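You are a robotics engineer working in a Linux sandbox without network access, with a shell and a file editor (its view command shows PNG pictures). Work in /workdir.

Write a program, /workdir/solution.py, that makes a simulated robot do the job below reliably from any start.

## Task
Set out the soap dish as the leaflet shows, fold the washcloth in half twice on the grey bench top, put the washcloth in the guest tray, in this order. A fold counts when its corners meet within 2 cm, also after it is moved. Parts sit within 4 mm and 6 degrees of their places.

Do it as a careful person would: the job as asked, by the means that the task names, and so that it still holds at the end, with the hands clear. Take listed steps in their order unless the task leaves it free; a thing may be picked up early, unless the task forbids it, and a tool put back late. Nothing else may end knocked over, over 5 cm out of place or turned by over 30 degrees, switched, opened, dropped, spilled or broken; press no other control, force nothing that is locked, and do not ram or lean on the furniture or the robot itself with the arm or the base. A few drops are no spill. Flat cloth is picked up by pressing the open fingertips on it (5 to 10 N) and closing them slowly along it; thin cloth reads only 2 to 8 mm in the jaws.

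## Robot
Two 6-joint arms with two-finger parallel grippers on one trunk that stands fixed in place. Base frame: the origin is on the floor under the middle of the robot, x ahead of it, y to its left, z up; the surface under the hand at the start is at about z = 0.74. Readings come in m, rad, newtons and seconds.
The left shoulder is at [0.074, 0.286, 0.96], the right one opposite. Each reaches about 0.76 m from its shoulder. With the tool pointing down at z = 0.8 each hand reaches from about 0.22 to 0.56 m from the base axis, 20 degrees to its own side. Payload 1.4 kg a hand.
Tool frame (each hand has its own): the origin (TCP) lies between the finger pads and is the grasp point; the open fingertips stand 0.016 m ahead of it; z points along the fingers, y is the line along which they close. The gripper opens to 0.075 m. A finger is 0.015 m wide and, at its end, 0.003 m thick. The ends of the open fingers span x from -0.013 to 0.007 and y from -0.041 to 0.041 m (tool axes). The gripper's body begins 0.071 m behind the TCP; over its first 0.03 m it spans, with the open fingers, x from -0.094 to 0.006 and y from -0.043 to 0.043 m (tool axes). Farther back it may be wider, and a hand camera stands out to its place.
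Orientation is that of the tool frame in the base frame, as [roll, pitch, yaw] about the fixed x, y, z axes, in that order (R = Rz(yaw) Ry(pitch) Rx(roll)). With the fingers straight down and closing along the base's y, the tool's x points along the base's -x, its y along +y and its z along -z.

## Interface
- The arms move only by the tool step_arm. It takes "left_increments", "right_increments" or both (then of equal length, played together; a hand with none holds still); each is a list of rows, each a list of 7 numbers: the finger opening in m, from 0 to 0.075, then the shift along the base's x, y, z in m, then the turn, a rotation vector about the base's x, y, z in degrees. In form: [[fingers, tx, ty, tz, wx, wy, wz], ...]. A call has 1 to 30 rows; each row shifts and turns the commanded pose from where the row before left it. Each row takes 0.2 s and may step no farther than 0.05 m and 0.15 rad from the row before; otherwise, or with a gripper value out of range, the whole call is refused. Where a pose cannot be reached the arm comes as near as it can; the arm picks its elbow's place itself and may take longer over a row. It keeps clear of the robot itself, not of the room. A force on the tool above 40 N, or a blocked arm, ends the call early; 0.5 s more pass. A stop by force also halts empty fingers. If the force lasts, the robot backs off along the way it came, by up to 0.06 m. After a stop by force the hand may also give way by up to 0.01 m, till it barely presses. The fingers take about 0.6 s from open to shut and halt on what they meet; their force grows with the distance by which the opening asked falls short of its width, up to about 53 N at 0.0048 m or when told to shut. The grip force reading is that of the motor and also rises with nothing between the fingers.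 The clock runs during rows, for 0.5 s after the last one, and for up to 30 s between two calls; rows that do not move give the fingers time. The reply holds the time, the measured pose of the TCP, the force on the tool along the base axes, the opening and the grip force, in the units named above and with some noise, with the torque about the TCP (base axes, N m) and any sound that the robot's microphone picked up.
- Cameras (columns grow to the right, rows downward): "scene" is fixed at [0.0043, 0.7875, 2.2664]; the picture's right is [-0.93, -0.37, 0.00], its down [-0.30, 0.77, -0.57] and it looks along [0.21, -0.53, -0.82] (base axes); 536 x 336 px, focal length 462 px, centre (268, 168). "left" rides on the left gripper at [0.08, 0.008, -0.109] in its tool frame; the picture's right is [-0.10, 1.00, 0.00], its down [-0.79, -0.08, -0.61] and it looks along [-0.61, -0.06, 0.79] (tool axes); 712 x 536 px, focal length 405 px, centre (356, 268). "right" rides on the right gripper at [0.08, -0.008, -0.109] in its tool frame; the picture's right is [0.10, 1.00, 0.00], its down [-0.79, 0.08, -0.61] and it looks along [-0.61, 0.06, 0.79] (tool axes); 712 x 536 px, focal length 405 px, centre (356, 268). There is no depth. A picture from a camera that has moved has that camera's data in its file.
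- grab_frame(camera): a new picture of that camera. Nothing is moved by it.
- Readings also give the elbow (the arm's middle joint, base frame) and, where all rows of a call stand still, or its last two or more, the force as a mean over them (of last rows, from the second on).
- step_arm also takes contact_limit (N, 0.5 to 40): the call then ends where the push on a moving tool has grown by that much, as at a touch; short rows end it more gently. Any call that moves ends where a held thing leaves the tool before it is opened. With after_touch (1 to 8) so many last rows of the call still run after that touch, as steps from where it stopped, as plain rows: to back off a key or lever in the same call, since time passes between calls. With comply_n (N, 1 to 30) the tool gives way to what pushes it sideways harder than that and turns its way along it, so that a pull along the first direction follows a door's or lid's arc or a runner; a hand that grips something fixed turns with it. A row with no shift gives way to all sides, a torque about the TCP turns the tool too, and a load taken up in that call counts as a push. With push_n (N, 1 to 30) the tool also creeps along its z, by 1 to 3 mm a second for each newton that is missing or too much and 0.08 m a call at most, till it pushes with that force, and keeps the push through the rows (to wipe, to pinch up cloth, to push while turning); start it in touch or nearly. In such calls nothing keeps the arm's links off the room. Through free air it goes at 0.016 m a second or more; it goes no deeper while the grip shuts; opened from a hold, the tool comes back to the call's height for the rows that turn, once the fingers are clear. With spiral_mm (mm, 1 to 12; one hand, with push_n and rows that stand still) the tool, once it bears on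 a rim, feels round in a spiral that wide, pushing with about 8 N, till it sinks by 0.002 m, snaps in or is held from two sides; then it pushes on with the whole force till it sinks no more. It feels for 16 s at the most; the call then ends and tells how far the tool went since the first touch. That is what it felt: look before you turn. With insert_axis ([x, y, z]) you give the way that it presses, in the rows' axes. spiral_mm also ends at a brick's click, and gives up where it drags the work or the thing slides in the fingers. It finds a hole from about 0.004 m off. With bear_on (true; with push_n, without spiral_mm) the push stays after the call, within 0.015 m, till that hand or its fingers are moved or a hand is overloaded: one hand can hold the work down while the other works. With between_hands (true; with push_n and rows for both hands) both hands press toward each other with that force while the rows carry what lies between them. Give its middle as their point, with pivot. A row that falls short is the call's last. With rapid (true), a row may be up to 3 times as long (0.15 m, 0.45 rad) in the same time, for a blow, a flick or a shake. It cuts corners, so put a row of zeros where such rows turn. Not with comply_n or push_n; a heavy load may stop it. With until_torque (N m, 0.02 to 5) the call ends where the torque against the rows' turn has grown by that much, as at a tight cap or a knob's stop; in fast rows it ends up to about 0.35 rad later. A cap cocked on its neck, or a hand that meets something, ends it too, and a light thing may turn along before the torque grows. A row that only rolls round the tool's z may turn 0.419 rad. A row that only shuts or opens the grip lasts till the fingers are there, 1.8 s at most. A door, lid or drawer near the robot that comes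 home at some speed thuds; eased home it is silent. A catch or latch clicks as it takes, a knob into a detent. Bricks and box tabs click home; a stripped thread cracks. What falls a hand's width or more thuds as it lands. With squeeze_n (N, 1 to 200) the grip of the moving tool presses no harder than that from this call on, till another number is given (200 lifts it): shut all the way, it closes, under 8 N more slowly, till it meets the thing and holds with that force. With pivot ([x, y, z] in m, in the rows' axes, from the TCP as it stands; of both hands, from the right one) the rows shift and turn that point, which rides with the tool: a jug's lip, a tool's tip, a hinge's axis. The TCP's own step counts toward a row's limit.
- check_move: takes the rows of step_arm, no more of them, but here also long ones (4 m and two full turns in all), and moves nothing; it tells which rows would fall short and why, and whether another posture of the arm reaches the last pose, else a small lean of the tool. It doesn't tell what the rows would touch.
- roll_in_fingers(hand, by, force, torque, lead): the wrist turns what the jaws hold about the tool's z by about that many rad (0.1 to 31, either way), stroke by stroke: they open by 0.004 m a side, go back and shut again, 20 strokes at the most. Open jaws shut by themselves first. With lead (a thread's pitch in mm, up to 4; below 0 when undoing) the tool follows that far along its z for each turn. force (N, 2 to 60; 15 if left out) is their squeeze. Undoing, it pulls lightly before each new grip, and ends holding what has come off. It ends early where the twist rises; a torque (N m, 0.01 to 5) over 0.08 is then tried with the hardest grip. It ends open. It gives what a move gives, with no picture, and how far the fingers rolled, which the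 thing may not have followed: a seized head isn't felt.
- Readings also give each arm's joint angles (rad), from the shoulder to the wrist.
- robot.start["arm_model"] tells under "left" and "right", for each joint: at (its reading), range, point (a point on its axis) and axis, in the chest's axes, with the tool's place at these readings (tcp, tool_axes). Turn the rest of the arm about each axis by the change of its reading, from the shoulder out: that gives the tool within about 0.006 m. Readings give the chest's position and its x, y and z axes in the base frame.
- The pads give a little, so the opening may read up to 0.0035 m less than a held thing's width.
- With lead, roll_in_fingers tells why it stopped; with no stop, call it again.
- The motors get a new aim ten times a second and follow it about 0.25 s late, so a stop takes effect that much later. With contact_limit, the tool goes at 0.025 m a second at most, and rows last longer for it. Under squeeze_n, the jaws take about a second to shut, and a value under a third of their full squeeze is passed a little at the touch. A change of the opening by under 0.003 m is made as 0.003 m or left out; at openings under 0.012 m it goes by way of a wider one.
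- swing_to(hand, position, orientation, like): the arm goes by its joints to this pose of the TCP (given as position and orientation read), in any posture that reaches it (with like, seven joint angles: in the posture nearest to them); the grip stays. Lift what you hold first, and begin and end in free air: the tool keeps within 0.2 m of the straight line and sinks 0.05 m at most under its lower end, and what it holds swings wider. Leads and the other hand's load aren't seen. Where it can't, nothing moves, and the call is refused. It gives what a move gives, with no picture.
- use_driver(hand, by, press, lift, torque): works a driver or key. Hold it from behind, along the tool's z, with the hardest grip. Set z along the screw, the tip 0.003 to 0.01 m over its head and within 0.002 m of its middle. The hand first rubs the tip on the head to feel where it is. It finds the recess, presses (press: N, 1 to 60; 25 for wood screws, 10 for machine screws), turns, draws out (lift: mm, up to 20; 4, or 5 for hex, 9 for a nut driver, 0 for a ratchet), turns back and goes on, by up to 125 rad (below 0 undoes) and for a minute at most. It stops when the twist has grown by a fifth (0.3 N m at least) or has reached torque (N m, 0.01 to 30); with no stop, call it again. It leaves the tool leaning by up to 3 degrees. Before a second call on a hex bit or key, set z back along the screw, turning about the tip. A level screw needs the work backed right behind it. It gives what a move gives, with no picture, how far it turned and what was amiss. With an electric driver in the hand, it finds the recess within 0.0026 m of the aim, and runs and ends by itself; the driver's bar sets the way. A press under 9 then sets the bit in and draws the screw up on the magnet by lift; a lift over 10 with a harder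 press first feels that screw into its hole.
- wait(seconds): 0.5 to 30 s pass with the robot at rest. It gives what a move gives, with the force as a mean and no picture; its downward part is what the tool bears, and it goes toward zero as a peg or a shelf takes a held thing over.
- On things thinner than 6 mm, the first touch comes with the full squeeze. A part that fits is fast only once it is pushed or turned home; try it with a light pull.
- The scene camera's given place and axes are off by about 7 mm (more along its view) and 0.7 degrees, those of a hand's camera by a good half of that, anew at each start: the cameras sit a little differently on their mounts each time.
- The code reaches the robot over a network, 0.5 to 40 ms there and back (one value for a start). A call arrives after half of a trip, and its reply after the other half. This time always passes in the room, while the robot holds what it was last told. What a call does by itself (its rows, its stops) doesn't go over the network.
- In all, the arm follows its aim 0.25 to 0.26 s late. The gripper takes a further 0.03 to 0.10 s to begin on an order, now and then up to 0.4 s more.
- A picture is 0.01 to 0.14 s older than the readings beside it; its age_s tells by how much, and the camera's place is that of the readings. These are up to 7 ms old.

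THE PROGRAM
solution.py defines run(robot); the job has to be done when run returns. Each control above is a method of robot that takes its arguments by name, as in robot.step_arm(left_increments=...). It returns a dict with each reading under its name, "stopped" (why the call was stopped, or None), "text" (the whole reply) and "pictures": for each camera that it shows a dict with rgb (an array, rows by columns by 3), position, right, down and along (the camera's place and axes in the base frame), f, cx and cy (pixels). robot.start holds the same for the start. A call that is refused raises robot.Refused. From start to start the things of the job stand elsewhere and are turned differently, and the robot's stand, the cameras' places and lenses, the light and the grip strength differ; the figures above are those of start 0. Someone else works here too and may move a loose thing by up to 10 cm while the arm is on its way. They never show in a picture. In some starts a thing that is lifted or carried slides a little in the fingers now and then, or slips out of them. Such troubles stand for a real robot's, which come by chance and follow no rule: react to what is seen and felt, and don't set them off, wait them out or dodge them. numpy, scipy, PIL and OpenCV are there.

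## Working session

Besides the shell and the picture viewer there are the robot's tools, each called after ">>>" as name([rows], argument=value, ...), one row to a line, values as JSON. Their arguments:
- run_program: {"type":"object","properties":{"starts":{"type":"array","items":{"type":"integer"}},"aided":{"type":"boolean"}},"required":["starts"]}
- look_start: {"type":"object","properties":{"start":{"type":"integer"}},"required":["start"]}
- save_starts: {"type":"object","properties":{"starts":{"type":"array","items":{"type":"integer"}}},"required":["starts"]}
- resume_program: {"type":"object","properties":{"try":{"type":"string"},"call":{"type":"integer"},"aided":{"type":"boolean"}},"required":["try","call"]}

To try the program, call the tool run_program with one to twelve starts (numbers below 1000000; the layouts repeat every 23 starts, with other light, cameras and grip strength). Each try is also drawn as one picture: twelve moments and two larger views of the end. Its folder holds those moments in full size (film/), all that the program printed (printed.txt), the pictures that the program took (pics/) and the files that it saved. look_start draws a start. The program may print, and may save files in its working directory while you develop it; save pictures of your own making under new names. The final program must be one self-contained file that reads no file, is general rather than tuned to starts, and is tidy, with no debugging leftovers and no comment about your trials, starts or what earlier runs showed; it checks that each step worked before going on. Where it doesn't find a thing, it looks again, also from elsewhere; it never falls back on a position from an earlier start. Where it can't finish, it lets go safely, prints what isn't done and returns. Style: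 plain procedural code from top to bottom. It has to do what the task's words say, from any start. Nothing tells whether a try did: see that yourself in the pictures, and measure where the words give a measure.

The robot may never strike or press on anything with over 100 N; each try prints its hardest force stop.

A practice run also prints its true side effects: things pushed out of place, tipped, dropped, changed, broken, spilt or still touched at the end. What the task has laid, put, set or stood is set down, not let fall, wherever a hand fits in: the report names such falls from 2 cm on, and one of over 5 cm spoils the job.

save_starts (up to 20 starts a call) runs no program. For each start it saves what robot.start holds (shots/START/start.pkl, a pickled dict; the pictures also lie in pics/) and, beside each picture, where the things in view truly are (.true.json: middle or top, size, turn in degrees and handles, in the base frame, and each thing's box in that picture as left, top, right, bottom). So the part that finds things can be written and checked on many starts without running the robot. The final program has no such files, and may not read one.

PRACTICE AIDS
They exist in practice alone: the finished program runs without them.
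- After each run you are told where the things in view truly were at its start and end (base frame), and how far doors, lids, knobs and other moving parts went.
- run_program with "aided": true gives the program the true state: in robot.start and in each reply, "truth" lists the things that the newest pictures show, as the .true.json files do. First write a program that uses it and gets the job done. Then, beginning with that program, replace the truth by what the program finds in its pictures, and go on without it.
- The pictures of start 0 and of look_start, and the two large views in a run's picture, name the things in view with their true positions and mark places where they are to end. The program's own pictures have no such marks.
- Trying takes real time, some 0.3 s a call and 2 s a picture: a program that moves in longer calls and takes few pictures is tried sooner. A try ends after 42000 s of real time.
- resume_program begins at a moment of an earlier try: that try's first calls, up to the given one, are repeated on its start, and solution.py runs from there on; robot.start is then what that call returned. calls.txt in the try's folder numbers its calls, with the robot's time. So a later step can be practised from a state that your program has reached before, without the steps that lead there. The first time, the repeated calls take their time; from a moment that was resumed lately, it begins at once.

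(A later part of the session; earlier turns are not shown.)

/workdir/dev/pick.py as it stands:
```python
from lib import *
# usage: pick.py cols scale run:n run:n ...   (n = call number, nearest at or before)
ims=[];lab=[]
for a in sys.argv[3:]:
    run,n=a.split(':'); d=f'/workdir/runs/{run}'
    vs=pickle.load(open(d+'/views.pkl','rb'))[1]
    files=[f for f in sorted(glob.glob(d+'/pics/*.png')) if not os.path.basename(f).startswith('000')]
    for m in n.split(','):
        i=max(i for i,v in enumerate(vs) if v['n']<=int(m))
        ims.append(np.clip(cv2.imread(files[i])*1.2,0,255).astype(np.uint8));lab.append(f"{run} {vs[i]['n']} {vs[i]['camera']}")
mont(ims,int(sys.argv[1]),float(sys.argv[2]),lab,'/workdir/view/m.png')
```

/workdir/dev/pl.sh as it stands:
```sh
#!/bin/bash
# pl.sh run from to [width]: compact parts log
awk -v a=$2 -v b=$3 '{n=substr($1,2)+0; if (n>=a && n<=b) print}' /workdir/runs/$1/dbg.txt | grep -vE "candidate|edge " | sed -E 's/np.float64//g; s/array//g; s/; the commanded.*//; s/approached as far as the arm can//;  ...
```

```bash
cd /workdir && cat src/50_cloth.py; cat dev/x7.py
```

```text
# ------------------------------------------------------------------ seeing the cloth

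SIDE = 0.272    # of the cloth when it lies flat
FINE = 0.001    # cell of its outline


def cloth_outline(views, middle, level=BENCH_Z + 0.002, span=0.3):
    """The outline of the green patch near middle that all the views agree on: points 1 mm apart,
    anticlockwise, and for each whether it is the cloth's own edge and not that of a view."""
    grid = grid_over(middle[:2] - span, middle[:2] + span, FINE)
    green, seen = np.ones(grid.shape[:2], bool), np.zeros(grid.shape[:2], bool)
    for view in views:
        view = view | {"blind": ndimage.maximum_filter(view["blind"], 15)}
        tone, shown = from_above(view, cv2.blur(shade(view, GREEN), (3, 3)), level, grid)
        green &= (tone > 0.27) | (shown == 0)
        seen |= shown > 0
    mask = cv2.morphologyEx((green & seen).astype(np.uint8), cv2.MORPH_CLOSE, np.ones((3, 3)))
    mask = cv2.morphologyEx(mask, cv2.MORPH_OPEN, np.ones((3, 3)))
    contour = max(cv2.findContours(mask, cv2.RETR_EXTERNAL, cv2.CHAIN_APPROX_NONE)[0], key=cv2.contourArea, default=None)
    if contour is None or cv2.contourArea(contour) * FINE ** 2 < 0.004:
        return None
    columns, rows = contour[::-1 if cv2.contourArea(contour, True) > 0 else 1, 0].T
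    points = ndimage.gaussian_filter1d(grid[rows, columns], 1.0, axis=0, mode="wrap")
    along = np.cumsum(np.linalg.norm(points - np.roll(points, 1, 0), axis=1))
    even = np.searchsorted(along, np.arange(0, along[-1], FINE))
    sure = ndimage.minimum_filter(seen, 7, mode="constant")[rows, columns]
    return {"points": points[even], "sure": sure[even], "middle": np.r_[(points.min(0) + points.max(0)) / 2, BENCH_Z]}


def sharp_corners(outline):
    """The outline's sharp corners: place, heading into the cloth, and how unlike a square's corner each is."""
    points = outline["points"] @ [1, 1j]
    legs = {count: (np.roll(points, -count) - points, np.roll(points, count) - points) for count in (12, 32)}
    near, far = (np.angle(behind / (ahead + 1e-9)) % (2 * np.pi) for ahead, behind in legs.values())
    sharp = (near + far == ndimage.minimum_filter1d(near + far, 41, mode="wrap")) & (np.maximum(near, far) < 135 * DEG)
    sharp &= ndimage.minimum_filter1d(outline["sure"], 25, mode="wrap") & (bench_margin(outline["points"]) > -0.005)
    return [{"place": np.r_[outline["points"][i], BENCH_Z], "inwards": np.angle(legs[32][0][i]) + far[i] / 2,
             "cost": (max(near[i] - 95 * DEG, 0) / (15 * DEG)) ** 2 + ((far[i] - 90 * DEG) / (25 * DEG)) ** 2}
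            for i in np.flatnonzero(sharp)]


def box_of(outline, yaw=0.0):
    """The four straight sides that follow an outline, as a box whose x axis is near yaw: its pose, size and
    corners (near right, far right, far left, near left), and how far the outline strays from it."""
    points = outline["points"]
    angle = cv2.minAreaRect((points * 1000).astype(np.float32))[2] * DEG
    axes = yaw_matrix(yaw + wrap(angle - yaw, np.pi / 2))[:2, :2]
    local = points @ axes
    low, high = local.min(0), local.max(0)
    lines = {}
    for axis in (0, 1):
        inner = outline["sure"] & (abs(local[:, 1 - axis] - (low + high)[1 - axis] / 2) < 0.42 * (high - low)[1 - axis])
        for end, edge in ((-1, low[axis]), (1, high[axis])):
            side = local[inner & (abs(local[:, axis] - edge) < 0.25 * (high - low)[axis])]
            lines[axis, end] = np.polyfit(side[:, 1 - axis], side[:, axis], 1) if len(side) > 30 else (0.0, edge)
    corners = []
    for sx, sy in ((-1, -1), (1, -1), (1, 1), (-1, 1)):
        (a, b), (c, d) = lines[0, sx], lines[1, sy]
        corners.append(axes @ np.linalg.solve([[1, -a], [-c, 1]], [b, d]))
    corners = np.c_[corners, np.full(4, BENCH_Z)]
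    along, across = np.array([[-1, 1, 1, -1], [-1, -1, 1, 1]]) @ corners / 2
    both = unit(along) + unit(np.cross(across, UP))
    strays = [abs(cv2.pointPolygonTest(corners[:, :2].astype(np.float32), point, True))
              for point in points[outline["sure"]].tolist()]
    return {"pose": (corners.mean(0), yaw_matrix(np.arctan2(both[1], both[0]))), "corners": corners,
            "size": np.linalg.norm([along, across], axis=1), "stray": max(strays, default=1.0),
            "gaps": np.linalg.norm(points - corners[:, None, :2], axis=2).min(1)}


def look_at_cloth(middle, distance=0.42):
    """The cloth's outline in pictures from both hands, with the fingers shut and out of the way."""
    for _ in range(3):
        views = []
        for hand in HANDS:
            ARM[hand]["grip"] = 0.0
            views.append(go_look(hand, np.r_[middle[:2], BENCH_Z], distance, lean=-25 * DEG, above=0.0))
        outline = cloth_outline([view for view in views if view], middle)
        if not outline or np.linalg.norm((outline["middle"] - middle)[:2]) < 0.06:
            break
        middle = outline["middle"]
    return outline


def find_cloth():
    """Looks for the cloth where the fixed camera shows it, and then all over the bench."""
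    for hand in HANDS:
        park(hand)
    middle = work_place(SIDE / 2)
    rough = cloth_outline([look("scene")], middle, span=0.36)
    for place in ([rough["middle"]] if rough else []) + [middle, middle - 0.15 * Y, middle + 0.15 * Y]:
        outline = look_at_cloth(place)
        if outline:
            return outline
    return None


def work_place(half_width):
    """The middle of the free part of the bench that both hands reach, for a cloth of this half width."""
    position, axes = THINGS["tray"]
    tray_edge = position[1] + abs(axes[1, :2]) @ SHAPES["tray"]["size"][:2] / 2
    y = min(max(0.02, tray_edge + half_width + 0.04), BENCH["left"] - half_width - 0.03)
    return np.array([max(BENCH["front"] + 0.17, 0.39), y, BENCH_Z])


# ------------------------------------------------------------------ handling the cloth

def pinch_pose(hand, point, yaw, least=10 * DEG):
    """The fingertips' pose for a pinch at this point, leaning as little as the reach allows; or None."""
    for lean in np.arange(least, 33 * DEG, 2 * DEG):
        pose = point, tool_axes(yaw, lean)
        if in_reach(hand, [pose, raised(pose, 0.06)], 0.06):
            return pose
    return None


def glide(stops, step=0.02, **options):
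    """Takes the fingertips through these poses without a halt, tipping the tools where the reach needs it."""
    last, paths = {hand: hand_pose(hand) for hand in stops[0]}, {hand: [] for hand in stops[0]}
    for stop in stops:
        count = 1 + int(max(apart(last[hand], pose, 0.18) for hand, pose in stop.items()) / step)
        for hand, pose in stop.items():
            paths[hand] += [lifted_joints(hand, between(last[hand], pose, (i + 1) / count)) for i in range(count)]
        last = stop
    return follow(paths, **options)


def shifted(poses, shift):
    return {hand: (pose[0] + shift, pose[1]) for hand, pose in poses.items()}


def holds_cloth(hands):
    return all(ARM[hand]["width"] > 0.001 for hand in hands)


def hover_over(hand, pose, opening, height=0.06):
    """Goes over a place where the cloth is to be pinched, and gives its outline as seen from there."""
    ARM[hand]["grip"] = opening
    travel(hand, raised(pose, height), 0.84)
    return cloth_outline([still_look(hand)], pose[0])


def pinch(poses, thickness=0.003):
    """Presses the open fingertips on the cloth, closes them slowly along it and lifts it a little."""
    move(shifted(poses, (thickness + 0.009) * UP), 0.012, 0.0015)
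    dbg("over", [(hand_pose(hand)[0] - poses[hand][0]) * 1000 for hand in poses])
    move(shifted(poses, (thickness - 0.002) * UP), 0.005, touching=True)
    for _ in range(3):
        press(poses, 7)
        dbg("pressed", [(hand_pose(hand)[0] - poses[hand][0]) * 1000 for hand in poses])
        widths = {hand: min(ARM[hand]["width"], ARM[hand]["grip"]) for hand in poses}
        steps = np.arange(1, 3 + max(max(widths.values()) - 0.012, 0) // 0.004) * 0.004
        if send({hand: still_rows(list(np.where(width - steps > 0.0119, width - steps, 0.0)) + [0.0, 0.0])
                 for hand, width in widths.items()}, squeeze_n=200):
            break
    dbg("closed", [((hand_pose(hand)[0] - poses[hand][0]) * 1000, ARM[hand]["width"]) for hand in poses])
    for hand in poses:
        ARM[hand]["grip"] = 0.0
    glide([shifted(poses, (thickness + 0.022) * UP)], 0.01)
    return holds_cloth(poses)


def release(hands, opening=0.03):
    """Opens the fingers on cloth that lies on something, and takes them up clear of it."""
    for hand in hands:
        ARM[hand]["grip"] = opening
    for _ in range(2):
        if send({hand: still_rows([opening] * 3) for hand in hands}):
            break
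    glide([{hand: raised(hand_pose(hand), 0.07) for hand in hands}], 0.014)


def drape(ends, way, length, run_up):
    """Lays down cloth that hangs from the hands: they sink along way to the poses ends, and it trails behind."""
    foot = {hand: (pose[0] * [1, 1, 0] + BENCH_Z * UP, pose[1]) for hand, pose in ends.items()}
    glide([shifted(foot, 1.14 * length * UP - run_up * way)], rest=3)
    dbg("hanging", cloth_log("hanging"))
    glide([shifted(foot, 0.92 * length * UP - (run_up - 0.1 * length) * way),
           shifted(foot, (0.3 * length + 0.008) * UP - 0.45 * length * way), ends], 0.008 + 0.04 * length)
    dbg("draped", [(hand_pose(hand)[0] - ends[hand][0]) * 1000 for hand in ends], cloth_log("draped"))
    held = holds_cloth(ends)
    release(ends)
    return held


# ------------------------------------------------------------------ spreading the cloth

def corner_grip(hand, corner, way):
    """How to pinch a corner so that it lies untwisted once the hands have drawn the cloth along way:
    the cost, the pose of the pinch and the hand's last heading; None if out of reach."""
    last = np.angle(-way[0] + (-1j if hand == "left" else 1j))
    for cost, twist in enumerate(np.array([0, 20, -20, 40, -40, 60, -60, 90, -90]) * DEG):
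        pose = pinch_pose(hand, corner["place"] + 0.019 * heading(corner["inwards"]), corner["inwards"] + twist)
        if pose and abs(wrap(last + twist)) < 95 * DEG:
            return corner["cost"] + 0.3 * cost, pose, wrap(last + twist)
    return None


def choose_corners(outline, tried):
    """The two corners of the outline that most likely are the ends of one of the cloth's edges."""
    corners, plans = sharp_corners(outline), []
    for left in corners:
        for right in corners:
            edge = left["place"] - right["place"]
            if not 0.14 < np.linalg.norm(edge) < SIDE + 0.02 or unit(edge)[1] < 0.4:
                continue
            way = X * np.sign(np.cross(edge, outline["points"].mean(0) @ np.eye(2, 3) - right["place"])[2])
            grips = corner_grip("left", left, way), corner_grip("right", right, way)
            repeats = sum(np.linalg.norm([left["place"] - a, right["place"] - b]) < 0.03 for a, b in tried)
            if all(grips):
                plans.append((grips[0][0] + grips[1][0] - min(np.linalg.norm(edge), 0.22) / 0.015 + 2 * repeats,
                              {"left": left, "right": right}, way))
    dbg("corners", [(c["place"][:2].round(3).tolist(), round(c["inwards"] / DEG), round(float(c["cost"]), 1)) for c in corners])
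    dbg("pairs", [(round(float(p[0]), 1), p[1]["left"]["place"][:2].round(3).tolist(), p[1]["right"]["place"][:2].round(3).tolist(), p[2][0]) for p in plans])
    return min(plans, key=lambda plan: plan[0])[1:] if plans else None


def take_corner(hand, corner, way):
    """Pinches a corner after a close look at it. Gives the heading in which the hand is to lay it down, or None."""
    for _ in range(2):
        outline = hover_over(hand, corner_grip(hand, corner, way)[1], 0.03)
        near = [c for c in (sharp_corners(outline) if outline else []) if np.linalg.norm(c["place"] - corner["place"]) < 0.025]
        dbg("corner", hand, corner, near)
        grip = near and corner_grip(hand, min(near, key=lambda c: c["cost"]), way)
        if not grip:
            break
        if pinch({hand: grip[1]}):
            return grip[2]
    return None


def spread(corners, way):
    """Lifts the cloth by two corners, stretches their edge and draws it down flat onto the bench."""
    yaws = {}
    park("right")
    for hand in HANDS:
        yaws[hand] = take_corner(hand, corners[hand], way)
        if yaws[hand] is None:
            return release(yaws)
        if hand == "left":
            away = hand_pose(hand)[0] - corners["right"]["place"] - 0.025 * UP
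            room = max(0.205 - np.linalg.norm(away), 0.0)
            glide([{hand: (hand_pose(hand)[0] + room * unit(away) + 0.005 * UP, tool_axes(0.0, 10 * DEG))}])
    middle = work_place(SIDE / 2)

    def stretched(x, z, half, share):
        return {hand: (np.array([x, middle[1] + side * half, z]), tool_axes(share * yaws[hand], 10 * DEG))
                for hand, side in zip(HANDS, (1, -1))}

    glide([{hand: raised(hand_pose(hand), 0.08) for hand in HANDS}, stretched(0.37, 1.04, 0.11, 0.4)])
    glide([stretched(0.37, 1.04, 0.12, 0.8)], 0.012)
    dbg("stretched", hand_pose("left")[0] - hand_pose("right")[0])
    drape(stretched(middle[0] + 0.12 * way[0], BENCH_Z + 0.012, 0.12, 0.8), way, 0.255, 0.27)


# ------------------------------------------------------------------ folding the cloth

def box_near(outline, box):
    """The box as a closer look shows it, if it still lies there."""
    seen = outline and box_of(outline, yaw_of(box["pose"][1]))
    dbg("box near", seen and (((seen["corners"] - box["corners"])[:, :2] * 1000).round().tolist(), seen["size"], seen["stray"]))
    return seen if seen and np.linalg.norm(seen["pose"][0] - box["pose"][0]) < 0.03 else None


def side_grip(hand, box, offset=0.0025):
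    """The pose for a pinch at the middle of the box's left or right side."""
    side = 1 if hand == "left" else -1
    axes = box["pose"][1]
    point = box["corners"][[2, 3] if hand == "left" else [0, 1]].mean(0) + axes @ [offset, -side * 0.018, 0]
    return pinch_pose(hand, point, yaw_of(axes) - side * np.pi / 2, 12 * DEG)


def fold_first(box):
    """Pinches the flat cloth at the middle of both sides, lifts it till the halves hang together, and lays it down."""
    poses = {}
    for hand in HANDS:
        pose = side_grip(hand, box)
        seen = pose and box_near(hover_over(hand, pose, 0.03), box)
        poses[hand] = seen and side_grip(hand, seen)
        if not poses[hand]:
            return False
    dbg("fold 1 at", [ps(p) for p in poses.values()])
    if not pinch(poses):
        release(HANDS)
        return False
    glide([shifted(poses, 0.15 * UP)])
    half = np.linalg.norm(poses["left"][0] - poses["right"][0]) / 2 + 0.001
    middle = work_place(SIDE / 2) + [-0.065, 0.0, 0.009]
    return drape({hand: (middle + side * half * Y, tool_axes(-side * np.pi / 2, 12 * DEG))
                  for hand, side in zip(HANDS, (1, -1))}, -X, 0.125, 0.16)


def fold_second(box, opening=0.04, offset=0.005):
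    """Pinches the strip at its middle, lifts it till the halves hang together, and lays it down."""
    end = work_place(SIDE / 4) + [-0.02, -0.06, 0.015]
    hand = nearest_hand(end + 0.08 * Y)
    park(OTHER[hand])
    pose = pinch_pose(hand, box["pose"][0], yaw_of(box["pose"][1]))
    seen = pose and box_near(hover_over(hand, pose, opening, 0.09), box)
    pose = seen and pinch_pose(hand, seen["pose"][0] + offset * seen["pose"][1][:, 1], yaw_of(seen["pose"][1]))
    if not pose:
        return False
    dbg("fold 2 at", ps(pose))
    if not pinch({hand: pose}, 0.006):
        release([hand])
        return False
    glide([{hand: raised(pose, 0.15)}])
    return drape({hand: (end, seen["pose"][1].T @ pose[1])}, -Y, 0.125, 0.16)


# ------------------------------------------------------------------ carrying the cloth

def take_folded(box, opening=0.04, inset=0.012):
    """Pinches the folded cloth at the middle of its right side, where the second fold is."""
    def grip(box):
        axes = box["pose"][1]
        return pinch_pose("right", box["corners"][:2].mean(0) + inset * axes[:, 1], yaw_of(axes), 14 * DEG)

    park("left")
    seen = grip(box) and box_near(hover_over("right", grip(box), opening), box)
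    pose = seen and grip(seen)
    if not pose:
        return False
    dbg("carry at", ps(pose))
    if not pinch({"right": pose}, 0.010):
        release(["right"])
        return False
    inwards = seen["pose"][1][:, 1]
    glide([{"right": (pose[0] + 0.03 * inwards + 0.09 * UP, pose[1])}, {"right": (pose[0] + 0.05 * inwards + 0.17 * UP, pose[1])}])
    return holds_cloth(["right"])


def well_ends(tray):
    """Where the hand ends when it draws the cloth across the tray's compartment, and which way it goes."""
    well = compose(tray, flat_pose(0, WELL_Y, TRAY_FLOOR, 0))
    yaw = bearing("right", well[0]) + wrap(yaw_of(well[1]) + np.pi / 2 - bearing("right", well[0]), np.pi)
    way = heading(yaw - np.pi / 2)
    return {"right": (well[0] + 0.06 * way + 0.015 * UP, tool_axes(yaw, 14 * DEG))}, way


def lay_in_tray():
    ends, way = well_ends(THINGS["tray"])
    glide([shifted(ends, 0.19 * UP - 0.06 * way)], 0.025)
    found = measure(still_look("right"), "tray", THINGS["tray"], 0.12)
    if found:
        note_tray(found["pose"])
        ends, way = well_ends(found["pose"])
    return drape(ends, way, 0.13, 0.135)
# cloth variants
def arc(a, b, shares, rise=0.42, end=0.012):
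    return [{h: (np.r_[(a[h][0] + (b[h] - a[h][0]) * (1 - np.cos(t)) / 2)[:2], BENCH_Z + end + rise * np.linalg.norm(b[h] - a[h][0]) * np.sin(t)], a[h][1]) for h in a} for t in np.pi * np.array(shares)]
def flip_first(box):
    poses, ends = {}, {}
    for hand, side, near, far in (('left', 1, 3, 2), ('right', -1, 0, 1)):
        def grip(b):
            ax = b['pose'][1]
            return pinch_pose(hand, b['corners'][near] + ax @ [0.010, -side * 0.018, 0], yaw_of(ax) - side * np.pi / 2, 12 * DEG)
        pose = grip(box); o = hover_over(hand, pose, 0.03)
        c = o and [c for c in sharp_corners(o) if np.linalg.norm(c['place'] - box['corners'][near]) < 0.015]
        dbg('flip corner', c and (c[0]['place'] - box['corners'][near]) * 1000)
        poses[hand] = (pose[0] + (c[0]['place'] - box['corners'][near] if c else 0), pose[1])
        ends[hand] = box['corners'][far] + box['pose'][1] @ [0.0, -side * 0.018, 0]
    if not pinch(poses): release(HANDS); return False
    glide(arc(poses, ends, np.linspace(0.1, 0.5, 5))); cloth_log('top')
    glide(arc(poses, ends, np.linspace(0.6, 1, 5), end=0.011), 0.014); cloth_log('over')
    dbg('over', [(hand_pose(h)[0] - ends[h]) * 1000 for h in HANDS])
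    release(HANDS); return True
def flip_second(box, opening=0.04):
    hand = 'left'; park('right')
    def grip(b): return pinch_pose(hand, b['corners'][:2].mean(0) + (opening / 2 - 0.006) * b['pose'][1][:, 1], yaw_of(b['pose'][1]), 8 * DEG)
    pose = grip(box); o = hover_over(hand, pose, opening)
    if not pinch({hand: pose}, 0.006): release([hand]); return False
    ends = {hand: box['corners'][2:].mean(0)}
    glide(arc({hand: pose}, ends, np.linspace(0.1, 0.5, 5), end=0.017)); cloth_log('top'); look(hand)
    glide(arc({hand: pose}, ends, np.linspace(0.6, 1, 5), end=0.017), 0.014); cloth_log('over'); look(hand)
    release([hand]); return True
def take_open(box):
    ax = box['pose'][1]
    pose = pinch_pose('right', box['corners'][2:].mean(0) - 0.016 * ax[:, 1], yaw_of(ax), 14 * DEG); park('left')
    if not pose: return False
    hover_over('right', pose, 0.04)
    if not pinch({'right': pose}, 0.010): release(['right']); return False
    glide([{'right': (pose[0] - 0.03 * ax[:, 1] + 0.09 * UP, pose[1])}, {'right': (pose[0] - 0.05 * ax[:, 1] + 0.17 * UP, pose[1])}])
    return holds_cloth(['right'])
def seen_box(tag, middle, distance=0.42):
    o = look_at_cloth(middle, distance); b = o and box_of(o)
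    dbg('BOX', tag, bx(b)); cloth_log(tag)
    return o, b
def true_gap(pairs):
    c = true_cloth(); return max(np.linalg.norm(c[i] - c[j]) for i, j in pairs)
ALL = [(i, j) for i in range(4) for j in range(i)]
def cloth_experiment(f1, f2, c1, c2):
    print('variant', f1, f2, c1, c2, end=': ')
    outline = find_cloth(); cloth_log('heap'); tried = []
    for attempt in range(3):
        choice = choose_corners(outline, tried)
        if not choice: return print('no corners')
        tried.append((choice[0]['left']['place'], choice[0]['right']['place']))
        spread(*choice)
        outline, box = seen_box('flat', work_place(SIDE / 2))
        op = ROBOT['link'].truth['washcloth']['lies_open']; print('open', op, end=' ')
        if op > 0.94: break
    else: return print()
    checkpoint('flat')
    for _ in range(2):
        if (fold_first if f1 == 'A' else flip_first)(box): break
        outline, box = seen_box('flat again', box['pose'][0])
    outline, box = seen_box('half', work_place(SIDE / 2), 0.36)
    g = min(true_gap([(0, 3), (1, 2)]), true_gap([(0, 1), (2, 3)])); print('half', round(g * 1000), end=' ')
    checkpoint('half')
    if g > 0.05: return print()
    for _ in range(2):
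        if {'T': lambda b: fold_second(b), 'W': lambda b: fold_second(b, 0.065), 'E': flip_second}[f2](box): break
        outline, box = seen_box('half again', box['pose'][0], 0.36)
    outline, box = seen_box('quarter', box['pose'][0], 0.3)
    print('quarter', round(true_gap(ALL) * 1000), end=' ')
    checkpoint('quarter')
    takes = {'S': take_folded, 'I': lambda b: take_folded(b, 0.04, 0.024), 'O': take_open}
    if true_gap(ALL) > 0.07: return print()
    if takes[c1](box):
        look('right')
        end = work_place(SIDE / 4) + [-0.02, -0.06, 0.015]
        if c1 == 'O': drape({'right': (end + 0.11 * Y, tool_axes(0, 14 * DEG))}, Y, 0.125, 0.135)
        else: drape({'right': (end, tool_axes(0, 14 * DEG))}, -Y, 0.125, 0.135)
    outline, box = seen_box('moved', box['pose'][0], 0.3)
    print('moved', round(true_gap(ALL) * 1000), end=' ')
    if takes[c2](box): lay_in_tray()
    well = compose(THINGS['tray'], flat_pose(0, WELL_Y, 0, 0))
    ARM['right']['grip'] = 0.0; v = go_look('right', well[0], 0.3, lean=-20 * DEG, above=12 * DEG)
    o = v and cloth_outline([v], well[0], BENCH_Z + 0.012, 0.14); dbg('BOX tray', ps(well), bx(o and box_of(o, yaw_of(well[1]))))
    park('right'); cloth_log('tray'); print('tray', round(true_gap(ALL) * 1000))
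```

```bash
cd /workdir && dev/pl.sh 016_start13 190 340 170 | head -150
```

```text
[190] plan rest [(0.3, 'right', 5, None)]
[195] measure rest right [0.7 0.7] (133, '(0.2 -0.1 0.7 | 30.5)')
[195] take rest (0.2 -0.1 0.7 | 30.5) hand (0.2 -0.1 0.7 | -150.0)
[202] measure rest right [0.8 0.7] (130, '(0.2 -0.1 0.7 | 30.5)')
[202] take rest (0.2 -0.1 0.7 | 30.5) hand (0.2 -0.1 0.7 | -149.3)
[207] grip at [1.0 2.0 1.5] 0.0033
[208] width 0.0464
[211] held rest (0.81, 102, ([-0.1271, 0.3393, 0.1]), ([0.6257, 1.5704, 0.1]))
[214] held rest (0.73, 103, ([0.0785, 0.1914, -0.0]), ([-0.0749, -0.0868, 0.2]))
[214] tray in view (0.8, 126, ([0.6971, 0.8 , -2.4]), ([0.4671, -1.8846, -0.5]))
[214] dish in view (0.92, 26, ([7.6225, -0.9 , 1.8]), ([-0.0084, 0.1653, -0.0]))
[214] off rest [-1.0 2.8 44.9] [0.2 -1.7 0.7]
[221] held rest (0.75, 102, ([-0.0296, -0.0511, 0.0]), ([-0.0306, -0.0634, -0.0 ]))
[221] dish in view (0.56, 34, ([-2.2649, -0.7869, 0.0]), ([0.0092, -0.0129, -0.0]))
[221] off rest [-2.6 -0.5 29.5] [-0.5 -0.2 -0.0]
[228] held rest (0.81, 97, ([-0.3843, 0.0372, -0.2]), ([0.0383, 0.9 , 0.0]))
[228] dish in view (0.75, 24, ([-1.2887, -0.7289, -0.1]), ([-0.0067, 0.0 , -0.0]))
[228] off rest [-3.8 -2.6 20.2] [-0.7 0.8 -0.1]
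[231] held rest (0.74, 97, ([0.0545, 0.0002, 0.0]), ([0.0494, -0.0427, -0.0 ]))
[231] dish in view (0.83, 24, ([-0.8341, -0.0642, -0.1]), ([0.0035, 0.0185, 0.0 ]))
[231] off rest [-1.4 -1.2 19.8] [-0.2 -0.0 -0.1]
[234] held rest (0.79, 97, ([0.0393, -0.0471, -0.0]), ([-0.1585, -0.0735, 0.0]))
[234] dish in view (0.88, 25, ([0.2 , -0.0047, -0.1]), ([-0.0127, 0.0219, -0.0 ]))
[234] off rest [0.1 -0.4 19.9] [-0.2 -0.5 0.2]
[235] lowered
[237] held rest (0.4, 87, ([-1.3324, -0.1434, 3.4]), ([0.3177, 3.1236, -0.5]))
[237] dish in view (0.76, 33, ([0.6042, -0.0754, -0.2]), ([-0.0004, 0.0258, -0.0 ]))
[237] off rest [0.0 2.7 7.0] [-0.3 -0.5 0.5]
[244] held rest (0.76, 74, ([-2.4 , 0.1406, 0.9]), ([0.5938, 7.5634, -0.2 ]))
[244] dish in view (0.78, 32, ([-0.0 , -0.0527, 0.6]), ([-0.0006, -0.0241, -0.0]))
[244] off rest [-4.4 3.2 16.1] [0.7 7.6 0.1]
[251] held rest (0.7, 74, ([-0.0555, 0.0588, 0.0]), ([0.3497, -0.0859, 0.0]))
[251] dish in view (0.88, 32, ([-0.3947, -0.8688, 0.3 ]), ([0.0132, -0.0199, 0.0]))
[251] off rest [-3.1 2.7 16.9] [0.8 0.1 -0.0]
[255] held rest (0.65, 74, ([0.1 , -0.0378, -0.0]), ([-0.3188, -0.0242, 0.0]))
[255] dish in view (0.81, 27, ([-0.7134, 0.3793, -0.1]), ([-0.0 , 0.0101, -0.0]))
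[255] off rest [-1.8 0.9 17.2 ] [0.1 -0.2 0.0]
[258] held rest (0.69, 74, ([0.1317, -0.0874, 0.1]), ([-0.3523, -0.3589, -0.0]))
[258] dish in view (0.89, 27, ([0.2332, -0.1506, -0.0]), ([-0.0093, 0.0146, -0.0]))
[258] off rest [-0.0 0.8 17.6 ] [-0.1 -0.9 -0.0]
[261] held rest (0.68, 74, ([-0.0782, -0.0877, -0.0]), ([-0.4242, 0.1364, -0.0 ]))
[261] dish in view (0.78, 27, ([0.2723, 0.1372, -0.0 ]), ([-0.0 , 0.0 , -0.0]))
[261] off rest [0.1 0.4 17.7] [-0.6 -0.7 -0.0]
[262] lowered
[264] held rest (0.63, 75, ([-0.3049, 0.0798, -0.1]), ([0.6766, -0.2173, 0.0]))
[264] dish in view (0.97, 32, ([0.3 , -0.5711, -0.2]), ([0.0215, 0.0222, 0.0]))
[264] off rest [-0.6 1.8 4.7] [-0.3 -0.9 -0.1]
[272] held rest (0.73, 74, ([0.1808, 0.1097, 0.1]), ([0.2251, 0.4275, -0.0]))
[272] dish in view (0.79, 24, ([-0.6995, -0.1008, 0.0]), ([-0.0088, -0.0046, -0.0]))
[272] off rest [-1.5 -2.1 20.6] [0.0 0.3 -0.1]
[275] held rest (0.69, 74, ([0.0481, -0.0171, -0.2]), ([-0.0827, 0.1121, 0.0]))
[275] dish in view (0.92, 26, ([0.2296, 0.3477, 0.0]), ([-0.0089, 0.0141, -0.0]))
[275] off rest [-0.0 -0.7 19.9] [0.2 0.0 0.0]
[276] lowered
[278] held rest (0.81, 59, ([-1.1822, -0.0 , 0.3 ]), ([-0.2044, 3.2686, -0.3]))
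[278] dish in view (0.88, 33, ([0.1774, 0.0195, -0.6 ]), ([-0.0 , 0.0348, 0.0]))
[278] off rest [-0.5 0.8 9.8] [-0.1 3.3 -0.1]
[279] spiral None ['the right tool went since the first touch: [0.0002, -0.0004, -0.0]']
[281] held rest (0.55, 66, ([-2.5 , 0.3479, 2.1]), ([-0.1161, -0.5 , -0.1]))
[281] dish in view (0.8, 30, ([-1.1789, -1.0498, -0.3]), ([-0.0136, 0.0283, -0.0 ]))
[281] off rest [-2.2 -1.7 3.6] [-5.2 -0.1 0.3]
[288] held rest (0.56, 71, ([1.5796, -0.6152, -1.2]), ([0.1668, -0.7 , 0.4]))
[288] dish in view (0.53, 36, ([0.0662, 0.4517, 0.0 ]), ([-0.0026, 0.0185, -0.1]))
[288] off rest [-2.9 13.6 8.3] [3.2 -0.0 0.6]
[295] held rest (0.58, 74, ([0.9013, 0.1824, -0.7]), ([-0.1144, -0.4723, -0.1]))
[295] dish in view (0.5, 36, ([-0.2501, -0.4636, 0.0]), ([0.0019, -0.0005, -0.0]))
[295] off rest [-1.5 14.2 7.5] [3.0 -0.1 0.1]
[302] held rest (0.66, 74, ([-0.0316, 0.0519, 0.0 ]), ([0.0 , 0.0257, 0.0]))
[302] dish in view (0.43, 35, ([0.1629, -0.5754, -0.1]), ([0.0008, 0.0132, -0.0]))
[302] off rest [-2.6 14.4 8.0] [3.1 0.1 0.1]
[309] held rest (0.65, 72, ([-0.0783, -0.0737, 0.0]), ([-0.1358, 0.0181, -0.0]))
[309] dish in view (0.49, 35, ([0.3777, -0.2559, -0.1]), ([0.0017, 0.0075, 0.0]))
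[309] off rest [-2.8 14.1 8.6] [2.9 0.3 0.1]
[316] held rest (0.62, 74, ([0.1597, 0.0391, -0.1 ]), ([0.0319, -0.0 , 0.0]))
[316] dish in view (0.51, 37, ([0.5495, -0.5379, -0.2 ]), ([-0.0 , 0.0 , -0.0]))
[316] off rest [-3.0 14.6 9.2 ] [3.0 0.1 0.2]
[317] lowered
[319] held rest (0.54, 72, ([-0.7224, -0.1872, 0.5]), ([0.0177, 0.3187, 0.1]))
[319] dish in view (0.52, 27, ([0.1873, -2.3105, -0.3]), ([0.0103, 0.0352, -0.2]))
[319] off rest [-4.9 15.4 3.1] [3.5 0.8 0.4]
[324] tray in view (0.49, 238, ([4.0712, -0.6738, -5.8]), ([0.2445, -0.1031, -0.6]))
[324] dish in view (0.13, 46, ([7.5911, -6.3081, -2.1]), ([0.1181, 0.0728, -0.3]))
[324] seated rest 0.0 101 [-3.1 -4.2 -0.0] [-0.0 -0.0 -0.4]
[327] tray in view (0.46, 259, ([0.6537, -5.5213, -6.0]), ([-0.1676, -0.5557, -0.1]))
[327] dish in view (0.1, 48, ([-3.8262, -8.3095, 0.2]), ([0.0811, -0.0426, 0.1]))
[327] seated rest 0.0 116 [3.2 2.8 -0.0] [-0.0 0.0 -1.6]
[330] tray in view (0.49, 232, ([6.5 , -2.1975, -5.2]), ([-0.0362, 0.0353, -0.5 ]))
[330] dish in view (0.08, 37, ([7.5793, -1.7 , 4.3]), ([0.0 , -0.1451, 0.3]))
[330] seated rest 0.0 122 [-0.9 -2.1 -0.0] [0.0 -0.0 0.5]
[330] plan rest [(0.4, 'right', 5, None)]
[333] measure rest right [0.2 0.1] (165, '(0.5 -0.4 0.7 | 48.4)')
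[333] take rest (0.5 -0.4 0.7 | 49.6) hand (0.5 -0.4 0.8 | -131.0)
[340] measure rest right [0.1 0.2] (143, '(0.5 -0.4 0.7 | 139.5)')
[340] take rest (0.5 -0.4 0.7 | 49.6) hand (0.5 -0.4 0.7 | -130.7)
```

```bash
cd /workdir/dev && python3 pick.py 3 0.6 016_start13:214,234,237,261,264,275,278,281,288 && ls ../runs/016_start13 | head -30; sed -n '200,290p' ../runs/016_start13/force.txt | cut -c1-150 | head -70
```

```text
calls.txt
dbg.txt
film
film.png
force.txt
pics
printed.txt
solution.py
state_dish.pkl
state_parts.pkl
state_rest.pkl
state_soap.pkl
state_survey.pkl
views.pkl
259 378.2 ('r', [-3.0, 1.0, -0.0], [-0.24, 0.86, 1.33, 0.8, 1.37, -1.22], 0.0464)
260 378.9 ('r', [-3.0, 0.0, 0.0], [-0.24, 0.86, 1.33, 0.8, 1.37, -1.22], 0.0464)
262 380.9 ('r', [1.0, 0.0, 2.0], [-0.24, 0.87, 1.37, 0.74, 1.37, -1.22], 0.0464)
263 381.7 ('r', [1.0, -1.0, 3.0], [-0.24, 0.87, 1.37, 0.74, 1.37, -1.22], 0.0464)
265 382.9 ('r', [-0.0, 0.0, -2.0], [-0.24, 0.86, 1.33, 0.8, 1.38, -1.22], 0.0464)
266 383.8 ('r', [-3.0, 1.0, -0.0], [-0.24, 0.86, 1.33, 0.81, 1.39, -1.22], 0.0464)
267 384.7 ('r', [-3.0, 0.0, -0.0], [-0.24, 0.86, 1.32, 0.81, 1.39, -1.22], 0.0464)
268 385.6 ('r', [-4.0, -0.0, 0.0], [-0.24, 0.86, 1.32, 0.82, 1.39, -1.22], 0.0464)
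269 386.6 ('r', [-4.0, 1.0, 0.0], [-0.23, 0.86, 1.31, 0.82, 1.39, -1.22], 0.0464)
270 387.3 ('r', [-4.0, 1.0, -1.0], [-0.23, 0.86, 1.31, 0.82, 1.39, -1.22], 0.0464)
271 388.0 ('r', [-4.0, 1.0, -0.0], [-0.23, 0.86, 1.31, 0.82, 1.39, -1.22], 0.0464)
273 389.0 ('r', [-4.0, 0.0, -1.0], [-0.23, 0.86, 1.31, 0.82, 1.38, -1.22], 0.0464)
274 389.7 ('r', [-4.0, 1.0, -1.0], [-0.23, 0.86, 1.31, 0.82, 1.38, -1.22], 0.0464)
276 391.9 ('r', [-0.0, 1.0, 3.0], [-0.23, 0.87, 1.34, 0.78, 1.38, -1.22], 0.0464)
277 392.6 ('r', [-0.0, -0.0, 4.0], [-0.23, 0.87, 1.34, 0.78, 1.38, -1.22], 0.0464)
279 410.4 ('r', [1.0, -2.0, 9.0], [-0.23, 0.8, 1.52, 0.57, 1.37, -1.23], 0.0463)
280 411.1 ('r', [0.0, -2.0, 9.0], [-0.23, 0.8, 1.52, 0.57, 1.37, -1.24], 0.0463)
282 412.3 ('r', [-2.0, 0.0, 4.0], [-0.24, 0.87, 1.37, 0.74, 1.36, -1.23], 0.0464)
283 413.2 ('r', [-1.0, 0.0, -1.0], [-0.24, 0.87, 1.36, 0.8, 1.32, -1.23], 0.0464)
284 414.1 ('r', [0.0, 1.0, -1.0], [-0.25, 0.87, 1.36, 0.8, 1.32, -1.23], 0.0464)
285 415.1 ('r', [2.0, -0.0, -1.0], [-0.25, 0.87, 1.36, 0.8, 1.32, -1.23], 0.0464)
286 416.0 ('r', [4.0, -1.0, -2.0], [-0.24, 0.87, 1.36, 0.8, 1.32, -1.23], 0.0464)
287 416.7 ('r', [3.0, -1.0, -1.0], [-0.24, 0.87, 1.36, 0.8, 1.32, -1.23], 0.0464)
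289 418.1 ('r', [2.0, -1.0, -1.0], [-0.24, 0.87, 1.36, 0.8, 1.32, -1.23], 0.0464)
290 419.0 ('r', [2.0, -1.0, -1.0], [-0.24, 0.87, 1.36, 0.8, 1.32, -1.22], 0.0464)
291 419.9 ('r', [3.0, -0.0, -2.0], [-0.24, 0.87, 1.36, 0.8, 1.32, -1.22], 0.0464)
292 420.8 ('r', [-1.0, 0.0, -2.0], [-0.24, 0.87, 1.36, 0.8, 1.32, -1.22], 0.0464)
293 421.8 ('r', [3.0, -1.0, -0.0], [-0.24, 0.87, 1.36, 0.8, 1.32, -1.22], 0.0464)
294 422.5 ('r', [2.0, -0.0, -1.0], [-0.24, 0.87, 1.36, 0.8, 1.32, -1.22], 0.0464)
296 423.9 ('r', [-0.0, -1.0, -1.0], [-0.24, 0.87, 1.36, 0.8, 1.32, -1.22], 0.0464)
297 425.0 ('r', [0.0, 0.0, -1.0], [-0.24, 0.87, 1.36, 0.8, 1.33, -1.22], 0.0464)
298 425.9 ('r', [-2.0, 0.0, -1.0], [-0.24, 0.87, 1.36, 0.8, 1.33, -1.22], 0.0464)
299 426.8 ('r', [-2.0, 1.0, -2.0], [-0.24, 0.87, 1.36, 0.81, 1.33, -1.22], 0.0464)
300 427.7 ('r', [-1.0, 0.0, -1.0], [-0.24, 0.87, 1.36, 0.81, 1.33, -1.22], 0.0464)
301 428.4 ('r', [-2.0, 1.0, -1.0], [-0.24, 0.87, 1.36, 0.81, 1.33, -1.22], 0.0464)
303 429.8 ('r', [-2.0, 2.0, -1.0], [-0.24, 0.87, 1.36, 0.81, 1.33, -1.22], 0.0464)
304 430.7 ('r', [-1.0, -0.0, -1.0], [-0.24, 0.87, 1.36, 0.81, 1.33, -1.22], 0.0464)
305 431.7 ('r', [-3.0, -0.0, -1.0], [-0.24, 0.87, 1.36, 0.81, 1.33, -1.22], 0.0464)
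306 432.6 ('r', [-1.0, -0.0, -0.0], [-0.24, 0.87, 1.36, 0.81, 1.33, -1.22], 0.0464)
307 433.5 ('r', [-2.0, 1.0, -1.0], [-0.24, 0.87, 1.36, 0.81, 1.33, -1.22], 0.0464)
308 434.2 ('r', [-1.0, -0.0, -1.0], [-0.24, 0.87, 1.36, 0.81, 1.33, -1.22], 0.0464)
310 435.6 ('r', [-1.0, -0.0, -1.0], [-0.24, 0.87, 1.36, 0.81, 1.33, -1.22], 0.0464)
311 436.5 ('r', [-1.0, 0.0, -0.0], [-0.24, 0.87, 1.36, 0.81, 1.33, -1.22], 0.0464)
312 437.4 ('r', [-0.0, 1.0, -2.0], [-0.24, 0.87, 1.36, 0.81, 1.33, -1.22], 0.0464)
313 438.3 ('r', [-2.0, -1.0, -2.0], [-0.24, 0.87, 1.36, 0.81, 1.33, -1.22], 0.0464)
314 439.2 ('r', [-1.0, 0.0, -2.0], [-0.24, 0.87, 1.36, 0.81, 1.33, -1.22], 0.0464)
315 439.9 ('r', [-1.0, 1.0, -1.0], [-0.24, 0.87, 1.36, 0.81, 1.33, -1.22], 0.0464)
317 441.5 ('r', [1.0, -0.0, 8.0], [-0.24, 0.88, 1.36, 0.81, 1.33, -1.23], 0.0464)
318 442.2 ('r', [1.0, -1.0, 8.0], [-0.24, 0.88, 1.36, 0.81, 1.33, -1.23], 0.0464)
320 443.8 ('r', [0.0, 1.0, 6.0], [-0.24, 0.9, 1.36, 0.83, 1.32, -1.23], 0.0749)
321 445.6 ('r', [-0.0, 0.0, -2.0], [-0.24, 0.85, 1.34, 1.0, 1.33, -1.23], 0.0751)
322 450.3 ('r', [-1.0, 0.0, 1.0], [-0.27, 0.86, 1.16, 1.12, 1.49, -0.13], 0.0751)
323 451.1 ('r', [-1.0, 1.0, -1.0], [-0.27, 0.86, 1.16, 1.12, 1.49, -0.13], 0.0751)
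325 455.4 ('r', [-7.0, 2.0, -0.0], [-0.2, 1.04, 0.82, 1.36, 1.57, -0.76], 0.0751)
326 456.1 ('r', [-7.0, 1.0, -2.0], [-0.2, 1.04, 0.82, 1.36, 1.57, -0.76], 0.0751)
328 462.0 ('r', [-5.0, 2.0, -1.0], [-0.32, 0.93, 1.03, 1.21, 1.48, 0.52], 0.0751)
329 462.7 ('r', [-5.0, 3.0, -1.0], [-0.32, 0.93, 1.03, 1.21, 1.48, 0.52], 0.0751)
331 469.6 ('r', [0.0, -0.0, 1.0], [-0.18, 0.94, 1.1, 1.09, 1.5, -1.16], 0.0751)
332 470.3 ('r', [0.0, -0.0, 0.0], [-0.18, 0.94, 1.1, 1.09, 1.5, -1.16], 0.0751)
334 471.8 ('r', [-2.0, 1.0, 0.0], [-0.18, 0.96, 1.14, 1.03, 1.51, -1.17], 0.0751)
335 472.7 ('r', [-2.0, -0.0, -2.0], [-0.18, 0.96, 1.12, 1.02, 1.51, -1.17], 0.0751)
336 473.6 ('r', [5.0, -1.0, -2.0], [-0.18, 0.96, 1.14, 1.02, 1.51, -1.17], 0.0751)
337 474.6 ('r', [0.0, -0.0, -2.0], [-0.18, 0.96, 1.14, 1.01, 1.51, -1.17], 0.0751)
338 475.5 ('r', [0.0, 0.0, -2.0], [-0.18, 0.96, 1.14, 1.01, 1.51, -1.17], 0.0751)
339 476.3 ('r', [-0.0, 0.0, -2.0], [-0.18, 0.96, 1.14, 1.01, 1.51, -1.17], 0.0751)
341 477.8 ('r', [-2.0, 2.0, 2.0], [-0.18, 0.98, 1.18, 0.96, 1.51, -1.17], 0.0751)
342 478.7 ('r', [-2.0, 1.0, -1.0], [-0.18, 0.98, 1.18, 0.95, 1.51, -1.17], 0.0751)
343 479.6 ('r', [-1.0, 1.0, -1.0], [-0.18, 0.98, 1.17, 0.94, 1.51, -1.17], 0.0751)
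344 480.6 ('r', [-2.0, -0.0, -1.0], [-0.18, 0.98, 1.17, 0.94, 1.51, -1.18], 0.0751)
345 481.5 ('r', [1.0, 0.0, -2.0], [-0.18, 0.98, 1.17, 0.93, 1.51, -1.17], 0.0751)
```

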